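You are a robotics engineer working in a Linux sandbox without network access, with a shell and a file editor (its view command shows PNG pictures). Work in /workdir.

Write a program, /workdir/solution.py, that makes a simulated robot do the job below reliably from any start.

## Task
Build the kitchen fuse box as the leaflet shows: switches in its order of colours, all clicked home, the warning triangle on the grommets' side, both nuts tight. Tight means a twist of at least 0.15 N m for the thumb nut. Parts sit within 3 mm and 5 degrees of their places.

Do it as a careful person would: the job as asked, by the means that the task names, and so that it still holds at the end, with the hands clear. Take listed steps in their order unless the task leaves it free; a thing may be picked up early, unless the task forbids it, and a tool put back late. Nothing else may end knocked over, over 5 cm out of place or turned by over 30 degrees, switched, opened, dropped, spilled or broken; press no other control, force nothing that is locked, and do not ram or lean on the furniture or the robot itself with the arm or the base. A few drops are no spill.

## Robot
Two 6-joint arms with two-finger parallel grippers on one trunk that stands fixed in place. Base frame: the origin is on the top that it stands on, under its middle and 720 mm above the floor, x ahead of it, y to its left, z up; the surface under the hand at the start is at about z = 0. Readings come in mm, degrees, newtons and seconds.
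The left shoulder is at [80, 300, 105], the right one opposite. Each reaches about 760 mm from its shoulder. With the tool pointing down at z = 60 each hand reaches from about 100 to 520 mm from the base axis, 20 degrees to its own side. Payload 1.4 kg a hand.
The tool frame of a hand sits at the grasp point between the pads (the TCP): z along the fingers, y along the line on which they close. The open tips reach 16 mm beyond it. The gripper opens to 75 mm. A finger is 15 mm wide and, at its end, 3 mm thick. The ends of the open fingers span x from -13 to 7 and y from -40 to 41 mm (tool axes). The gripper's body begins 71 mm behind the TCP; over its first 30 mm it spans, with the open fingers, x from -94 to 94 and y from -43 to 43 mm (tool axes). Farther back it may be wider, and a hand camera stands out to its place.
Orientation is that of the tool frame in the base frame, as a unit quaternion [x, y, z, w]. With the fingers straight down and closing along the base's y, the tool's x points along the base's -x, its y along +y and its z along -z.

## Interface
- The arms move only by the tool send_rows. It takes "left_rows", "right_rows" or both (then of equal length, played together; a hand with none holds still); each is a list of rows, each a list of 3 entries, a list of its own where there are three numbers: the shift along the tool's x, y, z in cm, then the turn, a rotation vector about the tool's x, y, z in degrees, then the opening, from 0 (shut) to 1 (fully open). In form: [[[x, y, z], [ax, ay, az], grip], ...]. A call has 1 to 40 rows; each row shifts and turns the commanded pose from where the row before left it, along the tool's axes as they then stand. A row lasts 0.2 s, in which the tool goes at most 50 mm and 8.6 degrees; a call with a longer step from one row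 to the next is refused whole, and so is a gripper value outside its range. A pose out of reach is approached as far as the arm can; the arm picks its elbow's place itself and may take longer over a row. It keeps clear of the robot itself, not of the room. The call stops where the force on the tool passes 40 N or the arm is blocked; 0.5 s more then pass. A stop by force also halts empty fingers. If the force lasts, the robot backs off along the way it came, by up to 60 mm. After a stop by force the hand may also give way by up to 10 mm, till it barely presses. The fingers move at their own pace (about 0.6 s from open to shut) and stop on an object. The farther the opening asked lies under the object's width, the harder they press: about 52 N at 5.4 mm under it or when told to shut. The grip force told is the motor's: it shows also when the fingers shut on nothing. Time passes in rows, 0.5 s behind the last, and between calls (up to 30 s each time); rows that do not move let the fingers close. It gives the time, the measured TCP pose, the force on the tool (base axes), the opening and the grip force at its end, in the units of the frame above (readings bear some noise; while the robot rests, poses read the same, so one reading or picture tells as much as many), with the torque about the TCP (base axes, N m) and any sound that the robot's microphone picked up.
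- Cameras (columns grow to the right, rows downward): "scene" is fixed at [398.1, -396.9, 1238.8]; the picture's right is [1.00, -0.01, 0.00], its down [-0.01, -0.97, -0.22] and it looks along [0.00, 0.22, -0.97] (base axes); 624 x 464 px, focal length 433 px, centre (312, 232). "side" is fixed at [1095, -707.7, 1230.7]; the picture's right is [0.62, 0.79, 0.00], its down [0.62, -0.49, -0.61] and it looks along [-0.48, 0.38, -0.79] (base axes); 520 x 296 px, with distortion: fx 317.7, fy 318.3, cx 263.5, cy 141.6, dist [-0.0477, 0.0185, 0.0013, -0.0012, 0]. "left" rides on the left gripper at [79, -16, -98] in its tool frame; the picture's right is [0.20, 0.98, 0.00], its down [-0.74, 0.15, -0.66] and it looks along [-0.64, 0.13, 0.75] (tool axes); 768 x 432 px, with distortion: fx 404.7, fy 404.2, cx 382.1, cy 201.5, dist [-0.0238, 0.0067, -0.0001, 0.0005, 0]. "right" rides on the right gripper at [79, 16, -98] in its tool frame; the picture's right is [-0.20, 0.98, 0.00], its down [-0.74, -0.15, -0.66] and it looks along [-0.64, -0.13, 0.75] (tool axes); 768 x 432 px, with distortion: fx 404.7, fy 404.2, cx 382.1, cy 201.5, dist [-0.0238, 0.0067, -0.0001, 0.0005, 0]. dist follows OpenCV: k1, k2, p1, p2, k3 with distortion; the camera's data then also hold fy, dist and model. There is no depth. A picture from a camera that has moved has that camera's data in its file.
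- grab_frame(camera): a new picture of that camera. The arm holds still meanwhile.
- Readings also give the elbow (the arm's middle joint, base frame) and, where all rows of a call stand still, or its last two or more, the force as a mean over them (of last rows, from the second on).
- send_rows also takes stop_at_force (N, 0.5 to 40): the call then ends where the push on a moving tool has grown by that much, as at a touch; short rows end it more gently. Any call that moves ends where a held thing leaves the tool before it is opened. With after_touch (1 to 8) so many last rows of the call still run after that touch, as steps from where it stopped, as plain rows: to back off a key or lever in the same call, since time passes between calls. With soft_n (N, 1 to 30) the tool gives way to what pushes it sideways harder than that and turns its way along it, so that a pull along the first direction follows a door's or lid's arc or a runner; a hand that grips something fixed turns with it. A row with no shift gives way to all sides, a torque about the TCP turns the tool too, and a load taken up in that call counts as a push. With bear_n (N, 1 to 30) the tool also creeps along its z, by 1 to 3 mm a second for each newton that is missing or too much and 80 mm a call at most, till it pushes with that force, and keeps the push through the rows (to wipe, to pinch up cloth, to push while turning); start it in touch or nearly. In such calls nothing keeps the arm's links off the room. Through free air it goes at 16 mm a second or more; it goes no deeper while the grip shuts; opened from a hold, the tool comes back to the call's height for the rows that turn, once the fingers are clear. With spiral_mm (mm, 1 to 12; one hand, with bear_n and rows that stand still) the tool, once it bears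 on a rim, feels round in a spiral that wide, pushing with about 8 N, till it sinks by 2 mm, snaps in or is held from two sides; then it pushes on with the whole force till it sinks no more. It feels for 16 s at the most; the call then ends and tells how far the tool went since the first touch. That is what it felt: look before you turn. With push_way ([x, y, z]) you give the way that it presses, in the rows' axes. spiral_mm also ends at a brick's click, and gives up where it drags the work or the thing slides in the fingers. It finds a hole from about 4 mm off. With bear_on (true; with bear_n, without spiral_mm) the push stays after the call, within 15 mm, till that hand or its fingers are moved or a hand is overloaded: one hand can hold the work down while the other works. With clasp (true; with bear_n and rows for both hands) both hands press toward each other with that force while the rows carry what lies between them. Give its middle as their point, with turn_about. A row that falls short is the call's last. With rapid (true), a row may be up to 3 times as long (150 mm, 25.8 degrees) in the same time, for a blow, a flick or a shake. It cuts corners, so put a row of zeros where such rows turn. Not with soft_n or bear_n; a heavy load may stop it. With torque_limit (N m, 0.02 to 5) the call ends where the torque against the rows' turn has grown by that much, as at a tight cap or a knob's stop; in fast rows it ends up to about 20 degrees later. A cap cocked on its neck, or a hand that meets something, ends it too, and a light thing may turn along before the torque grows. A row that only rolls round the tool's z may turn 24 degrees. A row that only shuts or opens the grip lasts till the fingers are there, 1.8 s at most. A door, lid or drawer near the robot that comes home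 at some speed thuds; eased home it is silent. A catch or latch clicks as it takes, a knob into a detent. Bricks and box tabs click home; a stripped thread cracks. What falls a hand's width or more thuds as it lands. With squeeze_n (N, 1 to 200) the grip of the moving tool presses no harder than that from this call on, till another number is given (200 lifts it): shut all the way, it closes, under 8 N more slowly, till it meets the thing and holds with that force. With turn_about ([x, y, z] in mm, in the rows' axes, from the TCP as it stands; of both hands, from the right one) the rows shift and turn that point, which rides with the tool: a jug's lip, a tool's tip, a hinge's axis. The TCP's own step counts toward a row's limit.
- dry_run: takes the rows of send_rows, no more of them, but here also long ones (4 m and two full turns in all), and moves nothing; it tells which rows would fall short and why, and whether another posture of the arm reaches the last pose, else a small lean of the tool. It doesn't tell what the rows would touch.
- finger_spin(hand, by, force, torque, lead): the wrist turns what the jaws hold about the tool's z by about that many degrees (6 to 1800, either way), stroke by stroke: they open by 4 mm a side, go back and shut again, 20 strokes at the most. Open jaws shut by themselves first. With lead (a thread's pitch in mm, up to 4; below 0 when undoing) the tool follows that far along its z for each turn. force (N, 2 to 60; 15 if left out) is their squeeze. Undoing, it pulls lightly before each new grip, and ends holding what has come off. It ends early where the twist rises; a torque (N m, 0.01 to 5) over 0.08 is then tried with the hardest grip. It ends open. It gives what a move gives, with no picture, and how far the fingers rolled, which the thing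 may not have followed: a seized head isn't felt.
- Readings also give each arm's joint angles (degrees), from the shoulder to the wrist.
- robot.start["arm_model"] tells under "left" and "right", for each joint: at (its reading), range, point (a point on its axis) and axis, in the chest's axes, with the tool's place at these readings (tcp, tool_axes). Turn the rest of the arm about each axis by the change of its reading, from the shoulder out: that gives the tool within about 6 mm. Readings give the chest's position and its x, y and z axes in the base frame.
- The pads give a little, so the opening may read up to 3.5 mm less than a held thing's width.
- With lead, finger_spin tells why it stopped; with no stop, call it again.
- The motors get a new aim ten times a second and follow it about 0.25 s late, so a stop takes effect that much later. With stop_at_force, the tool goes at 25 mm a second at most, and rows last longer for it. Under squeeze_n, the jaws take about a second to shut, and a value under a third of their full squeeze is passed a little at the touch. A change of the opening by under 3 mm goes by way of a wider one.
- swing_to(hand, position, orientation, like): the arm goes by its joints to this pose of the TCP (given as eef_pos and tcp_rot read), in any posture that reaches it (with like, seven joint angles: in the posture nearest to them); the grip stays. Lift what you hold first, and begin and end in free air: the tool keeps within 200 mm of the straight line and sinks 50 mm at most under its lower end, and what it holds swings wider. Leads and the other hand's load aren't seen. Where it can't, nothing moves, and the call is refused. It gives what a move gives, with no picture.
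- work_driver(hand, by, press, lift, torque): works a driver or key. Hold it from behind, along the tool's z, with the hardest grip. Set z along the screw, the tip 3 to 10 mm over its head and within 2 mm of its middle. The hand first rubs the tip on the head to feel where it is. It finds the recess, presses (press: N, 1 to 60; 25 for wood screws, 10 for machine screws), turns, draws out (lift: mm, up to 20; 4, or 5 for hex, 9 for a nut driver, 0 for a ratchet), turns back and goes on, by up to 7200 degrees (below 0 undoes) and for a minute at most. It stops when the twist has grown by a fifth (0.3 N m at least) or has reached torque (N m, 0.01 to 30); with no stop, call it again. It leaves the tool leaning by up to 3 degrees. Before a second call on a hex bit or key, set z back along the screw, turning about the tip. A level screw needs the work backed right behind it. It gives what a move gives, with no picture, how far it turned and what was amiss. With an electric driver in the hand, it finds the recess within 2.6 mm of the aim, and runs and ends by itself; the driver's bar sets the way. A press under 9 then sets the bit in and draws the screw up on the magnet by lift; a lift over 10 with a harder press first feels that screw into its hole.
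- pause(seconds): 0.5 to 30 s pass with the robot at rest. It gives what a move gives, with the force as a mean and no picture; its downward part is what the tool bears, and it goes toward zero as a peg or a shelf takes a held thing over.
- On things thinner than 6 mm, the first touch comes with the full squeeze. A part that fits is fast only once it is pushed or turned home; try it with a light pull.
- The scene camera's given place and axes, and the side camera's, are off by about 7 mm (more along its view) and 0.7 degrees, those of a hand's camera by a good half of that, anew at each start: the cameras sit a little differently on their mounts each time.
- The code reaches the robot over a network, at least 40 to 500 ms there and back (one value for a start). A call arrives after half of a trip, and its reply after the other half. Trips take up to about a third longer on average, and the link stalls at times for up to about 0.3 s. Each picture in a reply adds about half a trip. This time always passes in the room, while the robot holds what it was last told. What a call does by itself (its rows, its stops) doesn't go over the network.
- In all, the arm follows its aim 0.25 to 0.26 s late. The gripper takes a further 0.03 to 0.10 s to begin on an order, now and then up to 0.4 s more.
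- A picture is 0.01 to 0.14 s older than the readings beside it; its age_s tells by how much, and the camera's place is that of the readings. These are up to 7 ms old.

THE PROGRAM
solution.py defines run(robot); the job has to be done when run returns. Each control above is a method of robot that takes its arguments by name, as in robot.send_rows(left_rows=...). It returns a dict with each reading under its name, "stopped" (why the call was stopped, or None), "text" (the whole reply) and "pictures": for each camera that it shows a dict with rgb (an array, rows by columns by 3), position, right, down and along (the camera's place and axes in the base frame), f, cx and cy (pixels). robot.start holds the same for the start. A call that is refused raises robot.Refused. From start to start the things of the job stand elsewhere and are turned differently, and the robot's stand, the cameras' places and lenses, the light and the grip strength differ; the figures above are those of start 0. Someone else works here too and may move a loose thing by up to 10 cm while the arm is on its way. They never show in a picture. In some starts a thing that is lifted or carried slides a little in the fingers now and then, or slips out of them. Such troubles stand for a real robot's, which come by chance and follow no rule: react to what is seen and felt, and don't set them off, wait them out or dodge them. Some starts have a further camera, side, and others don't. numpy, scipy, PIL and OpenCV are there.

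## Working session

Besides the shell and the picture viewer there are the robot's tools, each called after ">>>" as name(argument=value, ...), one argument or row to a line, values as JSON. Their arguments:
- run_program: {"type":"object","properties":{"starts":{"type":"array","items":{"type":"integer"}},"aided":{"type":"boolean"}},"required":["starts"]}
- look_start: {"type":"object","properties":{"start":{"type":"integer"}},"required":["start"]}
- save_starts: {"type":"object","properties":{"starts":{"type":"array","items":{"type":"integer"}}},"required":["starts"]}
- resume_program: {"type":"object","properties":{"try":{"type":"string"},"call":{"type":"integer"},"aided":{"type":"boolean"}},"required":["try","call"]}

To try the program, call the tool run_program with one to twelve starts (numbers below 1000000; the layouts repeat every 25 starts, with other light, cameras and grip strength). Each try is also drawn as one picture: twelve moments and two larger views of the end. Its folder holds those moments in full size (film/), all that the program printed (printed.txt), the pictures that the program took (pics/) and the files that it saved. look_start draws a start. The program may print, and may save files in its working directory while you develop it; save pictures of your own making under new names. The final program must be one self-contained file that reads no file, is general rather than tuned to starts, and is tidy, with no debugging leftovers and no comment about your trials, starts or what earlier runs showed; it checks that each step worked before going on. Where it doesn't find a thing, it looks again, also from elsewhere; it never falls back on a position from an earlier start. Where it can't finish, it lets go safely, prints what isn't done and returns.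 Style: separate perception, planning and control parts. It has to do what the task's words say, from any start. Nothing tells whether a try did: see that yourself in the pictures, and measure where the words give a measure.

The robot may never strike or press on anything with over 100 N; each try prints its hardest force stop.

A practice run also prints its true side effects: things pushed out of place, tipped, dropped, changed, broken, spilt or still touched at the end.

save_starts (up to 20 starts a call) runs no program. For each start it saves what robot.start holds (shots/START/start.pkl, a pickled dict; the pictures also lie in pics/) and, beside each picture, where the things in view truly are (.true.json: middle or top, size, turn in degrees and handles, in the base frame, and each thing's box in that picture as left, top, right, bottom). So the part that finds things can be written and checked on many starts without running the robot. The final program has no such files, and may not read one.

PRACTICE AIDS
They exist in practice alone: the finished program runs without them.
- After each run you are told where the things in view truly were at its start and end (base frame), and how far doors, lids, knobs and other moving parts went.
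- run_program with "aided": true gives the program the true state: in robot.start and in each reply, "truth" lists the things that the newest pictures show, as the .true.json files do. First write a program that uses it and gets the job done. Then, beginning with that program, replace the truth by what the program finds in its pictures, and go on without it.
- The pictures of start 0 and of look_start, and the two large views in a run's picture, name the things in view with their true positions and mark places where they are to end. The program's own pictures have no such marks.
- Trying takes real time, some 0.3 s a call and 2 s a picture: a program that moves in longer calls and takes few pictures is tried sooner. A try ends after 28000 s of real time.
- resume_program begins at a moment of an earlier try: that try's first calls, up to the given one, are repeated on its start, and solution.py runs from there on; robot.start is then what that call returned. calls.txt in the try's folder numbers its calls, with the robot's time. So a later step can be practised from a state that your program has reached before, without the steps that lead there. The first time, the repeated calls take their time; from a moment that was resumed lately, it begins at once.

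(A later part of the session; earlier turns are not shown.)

```bash
cd /workdir; wc -l src/*.py dev/*.py; cat src/00_head.py src/10_geometry.py src/15_kinematics.py
```

```text
    13 src/00_head.py
   229 src/10_geometry.py
    82 src/15_kinematics.py
   191 src/20_models.py
   187 src/25_kit.py
   249 src/30_views.py
   282 src/35_fitting.py
   115 src/40_world.py
   209 src/42_search.py
   170 src/45_space.py
    48 src/46_looking.py
   234 src/47_transfer.py
   176 src/50_arm.py
   232 src/60_skills.py
    33 src/70_job.py
    14 dev/aim.py
    59 dev/ba.py
    29 dev/base.py
    21 dev/cam.py
     6 dev/ck.py
    22 dev/core.py
    52 dev/crop.py
    63 dev/dims.py
     8 dev/env.py
    40 dev/fitkin.py
    27 dev/kin.py
    56 dev/lib.py
    13 dev/maps.py
     8 dev/mont.py
    91 dev/pmodels.py
     8 dev/rec.py
    25 dev/replay.py
   129 dev/sfm.py
     7 dev/sfm2.py
    12 dev/show.py
    15 dev/t1.py
    15 dev/t10.py
    36 dev/t11.py
    11 dev/t12.py
    36 dev/t13.py
    30 dev/t2.py
    27 dev/t3.py
    20 dev/t4.py
    22 dev/t5.py
    11 dev/t6.py
    29 dev/t7.py
    10 dev/t8.py
    24 dev/t9.py
    21 dev/tdiag.py
    45 dev/tp.py
    25 dev/x1.py
     7 dev/x2.py
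    34 dev/x3.py
    34 dev/x4.py
    35 dev/x5.py
    79 dev/x_dev.py
    75 dev/x_h.py
    19 dev/x_rec.py
  3800 total
"""Builds the kitchen fuse box of the leaflet with a two-armed robot.

Lengths are in mm and angles in degrees unless told otherwise. Poses are 4 x 4 matrices, twists are
(shift in mm, rotation vector in radians).
"""
import functools
import itertools

import cv2
import numpy as np
from scipy.sparse.csgraph import dijkstra
from scipy.spatial.transform import Rotation


# ======================================================================================================
# Geometry
# ======================================================================================================


def turn(axis, degrees):
    """Pose that turns about an axis through the origin; the axis is 'x', 'y', 'z' or a vector."""
    direction = np.eye(3)['xyz'.index(axis)] if isinstance(axis, str) else unit(axis)
    return from_twist(np.r_[0, 0, 0, direction * np.radians(degrees)])


def shift(x=0.0, y=0.0, z=0.0):
    pose = np.eye(4)
    pose[:3, 3] = x, y, z
    return pose


def planar(x, y, yaw, z=0.0):
    return shift(x, y, z) @ turn('z', yaw)


def yaw_of(pose):
    return float(np.degrees(np.arctan2(pose[1, 0], pose[0, 0])))


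def unit(vector):
    vector = np.asarray(vector, float)
    return vector / np.maximum(np.linalg.norm(vector, axis=-1, keepdims=True), 1e-12)


def inverse(pose):
    result = np.eye(4)
    result[:3, :3] = pose[:3, :3].T
    result[:3, 3] = -pose[:3, :3].T @ pose[:3, 3]
    return result


def apply(pose, points):
    """Points as a pose places them; an array of poses gives an array of point sets."""
    offset = pose[:3, 3] if pose.ndim == 2 else pose[..., None, :3, 3]
    return np.asarray(points, float) @ pose[..., :3, :3].swapaxes(-1, -2) + offset


def from_twist(twist):
    pose = np.eye(4)
    pose[:3, :3] = cv2.Rodrigues(np.array(twist[3:], float))[0]
    pose[:3, 3] = twist[:3]
    return pose


def to_twist(pose):
    return np.r_[pose[:3, 3], Rotation.from_matrix(pose[:3, :3]).as_rotvec()]


def gap(a, b):
    """Distance and angle between two poses."""
    cosine = (np.trace(a[:3, :3].T @ b[:3, :3]) - 1) / 2
    return float(np.linalg.norm(a[:3, 3] - b[:3, 3])), float(np.degrees(np.arccos(np.clip(cosine, -1, 1))))


def about(point, pose):
    """The same turn, about an axis through a point."""
    return shift(*point) @ pose @ shift(*np.negative(point))


def adjoint(pose):
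    """Matrix that takes a twist in the pose's own frame to the frame that the pose is given in."""
    result = np.zeros((6, 6))
    result[:3, :3] = result[3:, 3:] = pose[:3, :3]
    result[:3, 3:] = np.cross(pose[:3, 3], pose[:3, :3].T).T
    return result


def frame(axes, origin):
    """Pose from three nearly orthogonal axes, given as rows."""
    u, _, v = np.linalg.svd(np.array(axes, float).T)
    pose = shift(*origin)
    pose[:3, :3] = u @ v
    return pose


DOWN = turn('y', 180)
HALF_TURN = turn('z', 180)


class Solid:
    """Convex body between two polygons with equally many corners."""

    def __init__(self, low, high, colour, smooth=False, sharp=True):
        count = len(low)
        self.corners = np.vstack([low, high]).astype(float)
        self.colour = np.array(colour, float)
        ring = np.arange(count)
        after = (ring + 1) % count
        faces = [ring, ring + count] + [np.array([i, j, j + count, i + count]) for i, j in zip(ring, after)]
        middle = self.corners.mean(0)
        normals = []
        for face in faces:
            points = self.corners[face] - middle
            normal = unit(np.cross(points, np.roll(points, -1, 0)).sum(0))
            normals.append(normal * np.sign(normal @ points.mean(0)))
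        self.normals = np.array(normals)
        self.offsets = (self.corners @ self.normals.T).max(0)
        self.faces = faces
        self.decal = np.linalg.norm(self.corners[:count] - self.corners[count:], axis=1).max() < 0.2
        # An edge is (corner, corner, face, face, shows only as an outline).
        self.edges = [(i + count, j + count, 1, i + 2, False) for i, j in zip(ring, after)] if sharp else []
        if sharp and not self.decal:
            self.edges += [(i, j, 0, i + 2, False) for i, j in zip(ring, after)]
            self.edges += [(j, j + count, i + 2, j + 2, smooth) for i, j in zip(ring, after)]


def prism(axis, outline, start, end, colour, **style):
    """Outline, given in the other two axes, drawn out along an axis."""
    index = 'xyz'.index(axis)
    outline = np.array(outline, float)
    return Solid(np.insert(outline, index, start, 1), np.insert(outline, index, end, 1), colour, **style)


def rectangle(us, vs):
    return [(us[0], vs[0]), (us[1], vs[0]), (us[1], vs[1]), (us[0], vs[1])]


def block(xs, ys, zs, colour, **style):
    return prism('z', rectangle(xs, ys), *zs, colour, **style)


def cylinder(centre, radius, span, colour, axis='z', sides=12):
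    angles = (np.arange(sides) + 0.5) * 2 * np.pi / sides
    radius = radius * 2 / (1 + np.cos(np.pi / sides))
    return prism(axis, centre + radius * np.c_[np.cos(angles), np.sin(angles)], *span, colour, smooth=True)


def both(half):
    return -half, half


class Shape:
    """A set of solids, with sample points along its edges and on its faces."""

    def __init__(self, solids, pitch=3.0):
        self.solids = solids
        self.pitch = pitch
        self.normals = np.vstack([s.normals for s in solids])
        self.offsets = np.concatenate([s.offsets for s in solids])
        sizes = [len(s.normals) for s in solids]
        self.starts = np.r_[0, np.cumsum(sizes)[:-1]]
        self.colours = np.repeat([s.colour for s in solids], sizes, 0)
        self.corners = np.vstack([s.corners for s in solids])
        self.low, self.high = self.corners.min(0), self.corners.max(0)
        self.middle = (self.low + self.high) / 2
        self.radius = float(np.linalg.norm(self.high - self.middle))
        self.bounds = np.array([[s.corners.min(0), s.corners.max(0)] for s in solids])

    def edges(self):
        """Points on the edges, with direction, the normals of both faces and the outline flag."""
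        rows = []
        for solid in self.solids:
            for i, j, f, g, smooth in solid.edges:
                a, b = solid.corners[i], solid.corners[j]
                count = max(1, round(np.linalg.norm(b - a) / self.pitch))
                rows += [np.r_[a + (b - a) * (k + 0.5) / count, unit(b - a), solid.normals[f], solid.normals[g], smooth]
                         for k in range(count)]
        rows = np.array(rows).reshape(-1, 13)
        rows = rows[self.distance(rows[:, :3]) > -0.12]
        return rows[:, :3], rows[:, 3:6], rows[:, 6:9], rows[:, 9:12], rows[:, 12] > 0

    def skin(self):
        """Evenly spread points on the surface, the corners among them."""
        pitch = max(6.0, self.radius / 9)
        points = [self.corners]
        for solid in self.solids:
            for a, b, c, d in (solid.corners[face] for face in solid.faces if len(face) == 4):
                u, v = (np.linspace(0, 1, int(np.linalg.norm(end - a) / pitch) + 2) for end in (b, d))
                u, v = (w.reshape(-1, 1) for w in np.meshgrid(u, v))
                points.append((1 - v) * (a + u * (b - a)) + v * (d + u * (c - d)))
        points = np.vstack(points)
        points = points[np.argsort(-np.abs((points - self.middle) / (self.high - self.low)).sum(1), kind='stable')]
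        return points[np.unique(np.rint(points / pitch), axis=0, return_index=True)[1]]

    def _planes(self):
        """The bounding planes of the solids that have volume, in one array for each number of faces."""
        groups = {}
        for solid in self.solids:
            if not solid.decal:
                groups.setdefault(len(solid.normals), []).append(np.c_[solid.normals, -solid.offsets])
        return [np.array(group, np.float32) for group in groups.values()]

    def distance(self, points):
        """Signed distance of points from the shape; a little too small near edges."""
        columns = np.vstack([points.T, np.ones(len(points))], dtype=np.float32)
        return np.min([(planes @ columns).max(1).min(0) for planes in self._planes], 0)

    def cast(self, origin, rays):
        """For each ray the distance to the first hit (inf for none) and the face that is hit."""
        depth = np.full(len(rays), np.inf)
        face = np.zeros(len(rays), int)
        centres = self.bounds.mean(1) - origin
        radii = np.linalg.norm(self.bounds[:, 1] - self.bounds[:, 0], axis=1) / 2
        near = (centres ** 2).sum(1) - (rays @ centres.T) ** 2 < radii ** 2
        for solid, start, passing in zip(self.solids, self.starts, near.T):
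            which = np.flatnonzero(passing)
            if not len(which):
                continue
            slope = rays[which] @ solid.normals.T
            slope[slope == 0] = 1e-12
            reach = (solid.offsets - solid.normals @ origin) / slope
            entries = np.where(slope < 0, reach, -np.inf)
            entry = entries.max(1)
            hit = (entry < np.where(slope > 0, reach, np.inf).min(1)) & (entry > 0) & (entry < depth[which])
            depth[which[hit]] = entry[hit]
            face[which[hit]] = start + entries[hit].argmax(1)
        return depth, face


class Thing:
    """A shape at a pose."""

    def __init__(self, shape, pose):
        self.shape, self.pose = shape, pose

    @property
    def middle(self):
        return apply(self.pose, self.shape.middle)



class Kinematics:
    """One arm's geometry: a turret, three parallel joints and two wrist joints whose axes meet."""

    USED = [0, 1, 3, 4, 5, 6]

    def __init__(self, start, side):
        model = start['arm_model'][side]
        chest = frame(start['chest axes'], start['chest position'])
        self.side = side
        self.home = np.array(model['at'], float)[self.USED]
        self.limits = np.array(model['range'], float)[self.USED]
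        self.points = apply(chest, np.array(model['point'])[self.USED])
        self.axes = unit(np.array(model['axis'])[self.USED] @ chest[:3, :3].T)
        self.tool = chest @ frame(model['tool_axes'], model['tcp'])
        self.base = self.points[0] * [1, 1, 0]
        along = np.linalg.lstsq(np.c_[self.axes[4], -self.axes[5]], self.points[5] - self.points[4], rcond=None)[0]
        self.wrist = self.points[4] + along[0] * self.axes[4]
        self.radial = np.cross(self.axes[1], self.axes[0])
        self.screws = np.zeros((6, 4, 4))
        self.screws[:, :3, :3], self.screws[:, :3, 3] = np.cross(np.eye(3), self.axes[:, None]), np.cross(self.points, self.axes)

    def chain(self, joints):
        """Tool poses, points on the joint axes and the axes, for an array of postures."""
        angles = np.radians(np.asarray(joints, float) - self.home)[..., None, None]
        motions = np.eye(4) + np.sin(angles) * self.screws + (1 - np.cos(angles)) * (self.screws @ self.screws)
        for index in range(1, 6):
            motions[..., index, :, :] = motions[..., index - 1, :, :] @ motions[..., index, :, :]
        points, axes = (motions[..., :3, :3] @ vectors[..., None] for vectors in (self.points, self.axes))
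        return motions[..., 5, :, :] @ self.tool, points[..., 0] + motions[..., :3, 3], axes[..., 0]

    def forward(self, joints):
        return self.chain(joints)[0]

    def jacobian(self, joints):
        """Twist of the tool in its own frame for each degree of each joint."""
        tool, points, axes = self.chain(joints)
        rotation = tool[:3, :3].T
        return np.radians(np.vstack([rotation @ np.cross(axes, tool[:3, 3] - points).T, rotation @ axes.T]))

    def solve(self, poses):
        """Postures for an array of tool poses, with the elbow up; NaN where there is none."""
        def angle(axis, a, b):
            return np.arctan2((np.cross(a, b) * axis).sum(-1), (a * b).sum(-1) - (a * axis).sum(-1) * (b * axis).sum(-1))

        def rotated(axis, by, vector):
            by = by[..., None]
            parallel = (vector * axis).sum(-1, keepdims=True) * axis
            return parallel + (vector - parallel) * np.cos(by) + np.cross(axis, vector) * np.sin(by)

        def flat(vector):
            return vector @ self.radial + 1j * (vector @ up)

        up, pitch, yaw, roll = self.axes[[0, 1, 4, 5]]
        motion = np.asarray(poses) @ inverse(self.tool)
        wrist = motion[..., :3, :3] @ self.wrist + motion[..., :3, 3] - self.base
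        first = angle(up, self.wrist - self.base, wrist)
        wrist, new_roll, rolled = (rotated(up, -first, v) for v in (wrist, motion[..., :3, :3] @ roll, motion[..., :3, :3] @ yaw))
        new_yaw = unit(np.cross(new_roll, pitch)) * np.sign(np.cross(roll, pitch) @ yaw)
        bend = angle(pitch, yaw, new_yaw)
        fifth = angle(new_yaw, rotated(pitch, bend, roll), new_roll)
        sixth = angle(new_roll, new_yaw, rolled)
        upper, fore = flat(self.points[2] - self.points[1]), flat(self.points[3] - self.points[2])
        goal = flat(wrist + self.base - self.points[1]) + flat(self.points[3] - self.wrist) * np.exp(-1j * bend)
        cosine = (abs(goal) ** 2 - abs(upper) ** 2 - abs(fore) ** 2) / (2 * abs(upper * fore))
        third = np.arccos(np.where(np.abs(cosine) < 1, cosine, np.nan)) + np.angle(fore / upper)
        second = np.angle(upper + fore * np.exp(-1j * np.nan_to_num(third))) - np.angle(goal)
        steps = np.stack([first, second, third, bend - second - third, fifth, sixth], -1)
        return (self.home + np.degrees(steps) + 180) % 360 - 180

    def leeway(self, joints):
        """Degrees left to the nearest joint limit; negative where there is no posture."""
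        return np.nan_to_num(np.minimum(joints - self.limits[:, 0], self.limits[:, 1] - joints).min(-1), nan=-90)

    def weight(self, joints):
        """Rough torque of the arm's own weight on each joint, in N m."""
        tool, points, axes = self.chain(joints)
        masses = np.array([1.0, 0.9, 0.4, 0.4, 0.8])
        centres = np.array([points[1:3].mean(0), points[2:4].mean(0), points[4], points[5], apply(tool, [-44, 0, -100])])
        torques = np.einsum('mjk,jk->mj', np.cross(centres[:, None] - points, [0, 0, -9.81e-3]), axes)
        return masses @ np.tril(torques, 1)
```

```bash
cd /workdir; cat src/20_models.py src/25_kit.py
```

```text
# ======================================================================================================
# Models of the parts and of the hand
#
# A part's origin is the middle of its underside. In the box's frame x runs along the rail, from the
# main switch to the last breaker, and y points from the grommets to the bars.
# ======================================================================================================

WOOD = (190, 155, 120)
DARK_WOOD = (135, 108, 84)
WHITE = (250, 240, 236)
GREY = (190, 186, 191)
STEEL = (105, 102, 104)
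SLATE = (88, 86, 94)
BLACK = (48, 46, 47)
PITCH_BLACK = (12, 11, 11)
GLASS = (143, 127, 110)
BRASS = (160, 118, 50)
COPPER = (135, 66, 33)
TEAL = (55, 155, 162)
RED = (215, 48, 42)
ORANGE = (262, 132, 50)
YELLOW = (262, 200, 55)
GREEN = (85, 165, 88)
DEEP_GREEN = (45, 105, 45)
BLUE = (60, 103, 205)
DEEP_BLUE = (28, 60, 145)
PURPLE = (126, 73, 180)

FLOOR = 15.0
RAIL = 18.6
WALL_TOP = 36.0
POCKETS = ((-25.0, 64.0), (55.0, 64.0))
NOTCHES = ((-55.0, -83.5), (0.0, -83.5))
STUDS = ((-85.0, 64.0), (85.0, -64.0))
STUD_TOP = 99.0
SHOULDER = 48.0
NOSE_TOP = 72.5
SOCKET_Y = -35.1
COVER_TOP = 51.0
COLLAR_TOP = 67.5
NUT_HEIGHT = 18.0


def decal(xs, ys, height, colour):
    return block(xs, ys, (height, height + 0.1), colour)


def base_shape():
    span = (FLOOR, WALL_TOP)
    solids = [block(both(113), both(94.5), (0, 12), DARK_WOOD), block(both(105), both(85), (12, FLOOR), GREY),
              block(both(105), (82, 85), span, GREY), block(both(90.5), both(11.8), (FLOOR, FLOOR + 1), STEEL)]
    cuts = [-105] + [x + side for x, _ in NOTCHES for side in both(12.6)] + [105]
    solids += [block(cuts[i:i + 2], (-85, -82), span, GREY) for i in (0, 2, 4)]
    for side in (-1, 1):
        stop = [(side * x, z) for x, z in ((90.5, FLOOR), (98.3, FLOOR), (98.3, 45), (92.2, 45), (90.5, 40))]
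        solids += [block((side * 102, side * 105), both(85), span, GREY), prism('y', stop, *both(21), BLACK),
                   block(both(90.5), (side * 11.8, side * 18), (FLOOR, 22.2), STEEL)]
    for centre in STUDS:
        solids += [cylinder(centre, 6.1, (FLOOR, 85), GREY), cylinder(centre, 2.6, (85, STUD_TOP), BRASS, sides=8)]
    for (x, y), colour in zip(POCKETS, (DEEP_BLUE, DEEP_GREEN)):
        solids.append(decal((x - 30.7, x + 30.7), (y - 7.8, y + 7.8), FLOOR, colour))
        for side in (-1, 1):
            solids += [block((x - 32.7, x + 32.7), (y + side * 7.8, y + side * 9.8), (FLOOR, 21), GREY),
                       block((x + side * 30.7, x + side * 32.7), (y - 7.8, y + 7.8), (FLOOR, 21), GREY)]
    return Shape(solids, 4)


def module_body(poles):
    xs = both(9 * poles - 0.3)
    solids = [block(xs, both(41), (6, SHOULDER), WHITE), block(xs, (-41, -18), (0, 6), WHITE), block(xs, (18, 41), (0, 6), WHITE)]
    for x in 18 * (np.arange(poles) - (poles - 1) / 2):
        solids += [cylinder((x, y), 3.6, (SHOULDER, SHOULDER + 0.1), SLATE, sides=8) for y in (-27.6, 32.1)]
        solids.append(decal((x - 4.5, x + 4.5), (SOCKET_Y - 2.6, SOCKET_Y + 2.6), SHOULDER, STEEL))
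    return solids


def switch_shape(colour, poles=1):
    half = 9 * poles - 0.3
    return Shape(module_body(poles) + [
        block(both(half), both(22.5), (SHOULDER, NOSE_TOP), WHITE),
        decal(both(half - 0.5), (15.5, 21.4), NOSE_TOP, colour),
        decal(both(half - 1.8), (-18.7, -1), NOSE_TOP, BLACK),
        block(both(half - 1.8), (-17, -8.5), (NOSE_TOP, 79.5), colour)])


def surge_base_shape():
    solids = module_body(1)
    for side in (-1, 1):
        clip = [(side * y, z) for y, z in ((19.5, SHOULDER), (22.7, SHOULDER), (22.7, 57), (21, 57), (19.5, 53.5))]
        solids += [prism('x', clip, *both(8.7), WHITE), decal(both(3), (side * 9, side * 11), SHOULDER, COPPER)]
    return Shape(solids)


def cartridge_shape():
    return Shape([block(both(8.5), both(19), (0, 24), TEAL), decal(both(4.1), both(5.1), 24, WHITE)], 2)


def bar_shape(colour):
    screws = [cylinder((9 * (i - 2.5), 0), 2.8, (22.2, 22.3), GREY, sides=8) for i in range(6)]
    return Shape([block(both(30), both(7), (0, 16), colour), block(both(27), both(3.9), (16, 22.2), BRASS)] + screws, 2)


def grommet_shape():
    cheeks = [block(both(15.9), (side * 2.05, side * 6.45), (0, 20.3), BLACK) for side in (-1, 1)]
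    return Shape(cheeks + [block(both(11.8), both(2.05), (0, 20.3), BLACK)], 2)


def comb_shape():
    tooth = np.array([(-3, 8.8), (3, 8.8), (3, 1.8), (1.1, 0), (-1.1, 0), (-3, 1.8)])
    teeth = [prism('y', tooth + (18 * (i - 2.5), 0), *both(0.7), COPPER) for i in range(6)]
    return Shape([block(both(52.7), both(4.6), (8.8, 13.5), SLATE), block(both(9.8), both(4.8), (13.5, 25.6), SLATE)] + teeth, 2)


def cover_shape():
    top, inner = (COVER_TOP - 2, COVER_TOP), (90.2, 23.8)
    solids = [prism('z', [(-58, -78), (-25.5, -78), (-41.8, -49)], COVER_TOP, COVER_TOP + 0.1, YELLOW)]
    solids += [cylinder(centre, 4, (COVER_TOP, COVER_TOP + 0.1), STEEL) for centre in STUDS]
    for side in (-1, 1):
        solids += [block(both(104.8), (side * inner[1], side * 85), top, WHITE),
                   block((side * inner[0], side * 104.8), both(inner[1]), top, WHITE),
                   block(both(104.8), (side * 82.5, side * 85), (0, top[0]), WHITE),
                   block((side * 102.3, side * 104.8), both(85), (0, top[0]), WHITE),
                   block(both(93.6), (side * inner[1], side * 27.2), (COVER_TOP, COLLAR_TOP), WHITE),
                   block((side * inner[0], side * 93.6), both(inner[1]), (COVER_TOP, COLLAR_TOP), WHITE)]
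    return Shape(solids, 4)


def nut_shape():
    return Shape([cylinder((0, 0), 12, (6.8, NUT_HEIGHT), BLACK, sides=20), cylinder((0, 0), 8, (0, 6.8), BLACK),
                  cylinder((0, 0), 3.1, (NUT_HEIGHT, NUT_HEIGHT + 0.1), PITCH_BLACK)], 2)


def window_shape():
    return Shape([block(both(94.6), both(27.1), (4.5, 6.7), GLASS), block(both(19.2), both(5.1), (6.7, 17.5), GREY)])


def holder_shape():
    return Shape([block(both(59), both(14), (0, 12), WOOD), decal(both(52), both(2), 12, PITCH_BLACK)])


def stand_shape(slope, width=420, length=324):
    """A leaflet on its sloping stand; the origin is the middle of its lower edge and it rises along y."""
    depth, height = length * np.cos(np.radians(slope)), length * np.sin(np.radians(slope))
    return Shape([prism('x', [(0, 0), (depth, height - 4), (depth - 2, height), (-2, 4)], *both(width / 2), WHITE),
                  prism('x', [(6, 0), (depth, 0), (depth, height - 8)], *both(width / 2 - 12), WHITE, sharp=False)], 8)


def rod(start, end, radius):
    """A round bar between two points, as a thing."""
    along = unit(end - start)
    across = unit(np.cross(along, [0.3, 0.9, 0.1]))
    shape = Shape([cylinder((0, 0), radius, (0, np.linalg.norm(end - start)), SLATE, sides=8)])
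    return Thing(shape, frame([across, np.cross(along, across), along], start))


# A finger's sections in the tool's frame: z, its back and front edge's x, and its inner and outer face's distance from the pad.
FINGER = np.array([(-66.9, -81.2, 6.3, 3, 26), (-48.7, -62.6, 6.4, 3.1, 22.7), (-7.6, -24.8, 6.6, 0.3, 5.7),
                   (4.8, -13.9, 6.6, -0.2, 4.2), (14.8, -4.5, 6.7, -0.2, 2.1)])
TIP = 15.7
PAD = np.array([0.0, 0.0, 11.5])
FINGERTIP = np.array([1.0, 0.0, TIP])
FULL_OPENING = 75.3


@functools.lru_cache(maxsize=200)
def hand_shape(opening):
    """Fingers and gripper body in the tool's frame, the pads this far apart."""
    solids = [block((-94, 9), both(opening / 2 + 36), (-100, -64), BLACK, sharp=False)]
    for side in (-1, 1):
        rings = [[(x, side * (opening / 2 + y), z) for x, y in rectangle((back, front), (inner, outer))]
                 for z, back, front, inner, outer in FINGER]
        solids += [Solid(b, a, BLACK, sharp=b[0][2] > -40) for a, b in zip(rings, rings[1:])]
    return Shape(solids)


@functools.lru_cache(maxsize=200)
def hand_hull(opening, pitch=3.0):
    """Balls (x, y, z, radius) that cover the hand and its camera, with more room to spare away from the tips."""
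    balls = [(88, y, -108, 27) for y in both(17)] + [(45, 0, -120, 25), (-44, 0, -125, 42), (-44, 0, -195, 65)]
    balls += [(x, y, -80, 19) for x in np.linspace(-80, -4, 5) for y in np.linspace(-34, 34, 4)]
    z = TIP
    while z > FINGER[0, 0] - 5:
        back, front, inner, outer = (np.interp(z, FINGER[:, 0], column) for column in FINGER.T[1:])
        step = pitch + (16 - z) / 10
        spare = np.clip((4 - z) * 0.07, 0, 4)
        balls += [(x, side * (opening / 2 + y), z, spare) for side in (-1, 1) for y in (max(inner, spare), outer)
                  for x in np.linspace(back, front, int((front - back) / step) + 2)]
        z -= step
    return np.array(balls)


# ======================================================================================================
# The kit: kinds of parts, how they can be held, and their seats in the leaflet's order
# ======================================================================================================

PITCHES = (0, 11, -11, 22, -22, 33, -33, 45, -45, 55, -55, 66, -66, 78, -78, 90, -90,
           102, -102, 114, -114, 125, -125, 135, -135, 147, -147, 158, -158, 169, -169, 180)


class Grasp:
    """A pose of the tool in a part's frame, with the part's width there and a cost: the lower, the surer.

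    A weak grasp lies too far from the part's middle to lift it, but will do to drag it.
    """

    def __init__(self, pose, width, cost=0.0, weak=False):
        self.pose, self.width, self.cost, self.weak = pose, width, cost, weak
        self.back = shift(z=-20)

    @property
    def slant(self):
        """Degrees between the fingers and the part's own way down."""
        return float(np.degrees(np.arccos(np.clip(-self.pose[2, 2], -1, 1))))

    def opening(self, spare):
        return min(self.width + spare, FULL_OPENING)


def pinches(axis, width, spots, cost=0.0, pitches=PITCHES, weak=False):
    """Grasps that close along an axis with the pads on the spots, from both sides and pitched about that axis."""
    facing = {'x': turn('z', 90), 'y': np.eye(4), 'z': turn('x', 90)}[axis]
    return [Grasp(shift(*spot) @ facing @ turn('z', yaw) @ turn('y', -pitch) @ DOWN @ shift(*-PAD), width, cost, weak)
            for spot in spots for yaw in (0, 180) for pitch in pitches]


class Kind:
    """A kind of part. It may lie on the table turned by any of the tumbles, and looks the same turned by the twins.

    The key is the colour by which it is spotted.
    """

    def __init__(self, name, shape, key, grasps, tumbles=(), twins=(0,), count=1, stands=True):
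        self.name, self.shape, self.key, self.count = name, shape, key, count
        self.twins = [turn('z', angle) for angle in twins]
        self.rests = [self._resting(rotation) for rotation in [np.eye(4)] + [turn(*tumble) for tumble in tumbles]]
        self.steady = self.rests if stands else self.rests[1:]
        self.lies = [rest @ twin for rest in self.rests for twin in self.twins[:2]]
        self._grasps = grasps
        keyed = np.vstack([solid.corners for solid in shape.solids if (solid.colour == key).all()])
        self.key_point, self.key_area = (keyed.min(0) + keyed.max(0)) / 2, np.sort(np.ptp(keyed, axis=0))[1:].prod()
        self.family = 'dark' if max(key) < 100 else 'pale' if min(key) > 170 else 'bright'

    def laid(self, pose):
        """The pose at rest on the table that is nearest to a pose."""
        rest = max(self.lies, key=lambda rest: rest[2, :3] @ pose[2, :3])
        return planar(*apply(pose, self.shape.middle)[:2], yaw_of(pose @ inverse(rest))) @ rest

    def _resting(self, rotation):
        middle, corners = apply(rotation, self.shape.middle), apply(rotation, self.shape.corners)
        return shift(-middle[0], -middle[1], -corners[:, 2].min()) @ rotation

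    def _room(self, pose, opening):
        hull = hand_hull(opening)
        return (self.shape.distance(apply(pose, hull[:, :3])) - hull[:, 3]).min()

    def grasps(self):
        """The grasps, raised a little where they graze the part or the table, that leave enough of both pads on the part."""
        pad = np.array([(x, 0, z) for z in np.arange(15, -6, -1) for x in np.arange(6, np.interp(z, *FINGER.T[:2]), -1)])
        kept = []
        for grasp in self._grasps:
            downward = [rest for rest in self.lies if (rest @ grasp.pose)[2, 2] < -0.38]
            if not downward:
                continue
            pose, hull = grasp.pose, hand_hull(grasp.opening(5))
            for rest in downward:
                height = (apply(rest @ pose, hull[:, :3])[:, 2] - hull[:, 3]).min()
                if -3.5 < height < 1.5:
                    pose = shift(*rest[2, :3] * (1.5 - height)) @ pose
            raised = (shift(z=rise) @ pose for rise in np.arange(0, 5, 0.7))
            pose = next((higher for higher in raised if self._room(higher, grasp.opening(5)) > 1.4), None)
            if pose is None:
                continue
            area = min((self.shape.distance(apply(pose, pad + [0, y, 0])) < 0).sum() for y in both(grasp.width / 2 - 1))
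            if area > (3 if grasp.cost > 1 else 25):
                kept.append(Grasp(pose, grasp.width, grasp.cost + 60 / max(area, 25), grasp.weak))
                kept[-1].back = next(shift(z=-z) for z in range(20, 120, 6) if self._room(pose @ shift(z=-z), grasp.width / 2) > 7 or z > 110)
        return kept


class Seat:
    """Where a part of a kind belongs in the box, and the offsets from there by which it comes in, farthest first.

    The part goes home in one of three ways: 'click', 'slide' or 'screw'. The spot is where it may be pressed on.
    A part that stops higher above its seat than the catch has missed its way.
    """

    def __init__(self, kind, pose, entry, way, spot, catch=3.2):
        self.kind, self.pose, self.way, self.spot, self.catch = kind, pose, way, np.array(spot, float), catch
        self.entry = [shift(*offset) for offset in entry]
        self.part, self.home = None, False

    def miss(self, pose):
        """The twist, in the box's axes, by which a part at a pose in the box is off this seat."""
        twists = [to_twist(shift(*-self.pose[:3, 3]) @ pose @ inverse(twin)) for twin in self.kind.twins]
        return min(twists, key=lambda twist: np.linalg.norm(twist[3:])) * [1, 1, 1, 1, 1, self.way != 'screw']


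def module_grasps(poles, top):
    sideways = pinches('x', 18 * poles - 0.6, [(0, 10, 62), (0, 0, 40)] if top > 60 else [(0, 0, 38)], 0.5, PITCHES[:13])
    return sideways + pinches('z', SHOULDER, [(0, y, SHOULDER / 2) for y in both(34)], 0.8)


def switch_kind(name, colour, poles):
    nose = pinches('y', 45, [(x, 0, z) for x in (0, -2.5, 2.5) for z in (68, 63)], 0, PITCHES[:21])
    return Kind(name, switch_shape(colour, poles), colour, nose + module_grasps(poles, NOSE_TOP), [('y', 90), ('y', -90)])


def surge_base_kind():
    clips = pinches('y', 45.4, [(x, 0, 54) for x in (0, -2.5, 2.5)], 0, PITCHES[:21])
    return Kind('surge protector base', surge_base_shape(), WHITE, clips + module_grasps(1, 57), [('y', 90), ('y', -90)])


def bar_kind(name, colour):
    grasps = pinches('y', 14, [(0, 0, 12)]) + pinches('y', 14, [(x, 0, 12) for x in both(20)], 0.7, PITCHES[:9])
    grasps += pinches('x', 60, [(0, 0, 10)], 0.5) + pinches('z', 22.2, [(0, 0, 11.1)], 0.8)
    return Kind(name, bar_shape(colour), colour, grasps, [('x', 90), ('x', 180)], (0, 180))


def grommet_kind():
    grasps = pinches('y', 12.9, [(0, 0, 13)]) + pinches('x', 31.8, [(0, 0, 13)], 0.5) + pinches('z', 20.3, [(0, 0, 10.15)], 0.8)
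    return Kind('cable grommet', grommet_shape(), BLACK, grasps, [('x', 90), ('y', 90)], (0, 180), 2)


def comb_kind():
    grasps = pinches('x', 19.6, [(0, 0, 20.5), (0, 0, 22.5)], 0, PITCHES[:23] + (51, -51, 58, -58))
    grasps += pinches('y', 9.6, [(0, 0, 20.5)], 0, PITCHES[:9]) + pinches('z', 13.5, [(x, 0, 6.75) for x in (-45, -27, 27, 45)], 1.5)
    return Kind('busbar comb', comb_shape(), SLATE, grasps, [('x', 90)], (0, 180), stands=False)


def cartridge_kind():
    grasps = pinches('y', 38, [(x, 0, z) for x in (0, -2, 2) for z in (21, 19)], 0, PITCHES[:7])
    grasps += pinches('y', 38, [(0, 0, 15)]) + pinches('x', 17, [(0, 0, 15)], 0.5) + pinches('z', 24, [(0, 0, 12)], 0.8)
    return Kind('surge cartridge', cartridge_shape(), TEAL, grasps, [('y', 90), ('x', 90), ('x', 180)], (0, 180))


def cover_kind():
    grasps = [grasp for x in (0, -25, 25, -50, 50) for grasp in pinches('y', 54.4, [(x, 0, 60)], (x / 30) ** 2, PITCHES[:11])]
    grasps += pinches('x', 3.4, [(x, 0, 60) for x in both(91.9)], 0, PITCHES[:11], True)
    grasps += pinches('y', 54.4, [(x, 0, 60) for x in both(84)], 0, PITCHES[:11], True)
    return Kind('fuse box cover', cover_shape(), YELLOW, grasps)


def nut_kind():
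    grasps = [Grasp(turn('z', angle) @ grasp.pose, grasp.width)
              for angle in range(0, 180, 20) for grasp in pinches('y', 24, [(0, 0, 11)], 0, PITCHES[:11])]
    return Kind('thumb nut', nut_shape(), BLACK, grasps, [], range(0, 360, 20), 2)


def window_kind():
    grasps = pinches('y', 10.2, [(0, 0, 13)], 0, PITCHES[:11]) + pinches('x', 38.4, [(0, 0, 13)], 0.5, PITCHES[:11])
    grasps += pinches('y', 54.2, [(x, 0, 6) for x in both(70)], 0, PITCHES[:11], True)
    return Kind('clear window', window_shape(), GREY, grasps, [], (0, 180))


def holder_kind():
    return Kind('comb holder', holder_shape(), PITCH_BLACK, [], [], (0, 180))


def leaflet_seats():
    """The seats of all parts, in the order of the leaflet's steps."""
    bars = bar_kind('blue neutral bar', DEEP_BLUE), bar_kind('green earth bar', DEEP_GREEN)
    seats = [Seat(kind, shift(*pocket, FLOOR + 1), [(0, 0, 22), (0, 0, 10)], 'click', (0, 0, 22.2)) for kind, pocket in zip(bars, POCKETS)]
    grommet, nut = grommet_kind(), nut_kind()
    seats += [Seat(grommet, shift(*notch, FLOOR + 1), [(0, 0, 34), (0, 0, 25)], 'slide', (0, 0, 20.3)) for notch in NOTCHES]
    row = [switch_kind('red main switch', RED, 2), surge_base_kind(), switch_kind('black leakage switch', BLACK, 2)]
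    row += [switch_kind(name + ' breaker', colour, 1) for name, colour in
            (('purple', PURPLE), ('blue', BLUE), ('yellow', YELLOW), ('orange', ORANGE), ('green', GREEN))]
    for kind, x in zip(row, (-72, -45, -18, 9, 27, 45, 63, 81)):
        entry = [(10, 0, 39), (0, 0, 32)] if x > 70 else [(10, 0, 31 if x > 60 else 21), (0, 0, 9)]
        seats.append(Seat(kind, shift(x, 0, RAIL), entry, 'click', (0, 0, SHOULDER) if kind is row[1] else (0, 10, NOSE_TOP)))
    seats.append(Seat(comb_kind(), shift(36, SOCKET_Y, RAIL + SHOULDER - 8.8), [(0, -6, 24), (0, 0, 13)], 'slide', (0, 0, 25.6)))
    seats.append(Seat(cartridge_kind(), shift(-45, 0, RAIL + SHOULDER), [(0, 0, 38), (0, 0, 28)], 'click', (0, 0, 24), 7.5))
    seats.append(Seat(cover_kind(), shift(z=WALL_TOP), [(0, 0, 72), (0, 0, 22)], 'slide', (0, -42, COVER_TOP)))
    seats += [Seat(nut, shift(*stud, WALL_TOP + COVER_TOP), [(0, 0, 22), (0, 0, 16)], 'screw', (0, 0, NUT_HEIGHT), 9) for stud in STUDS]
    seats.append(Seat(window_kind(), shift(z=WALL_TOP + COLLAR_TOP - 4.5), [(0, 0, 18), (0, 0, 9)], 'click', (0, 0, 17.5)))
    return seats
```

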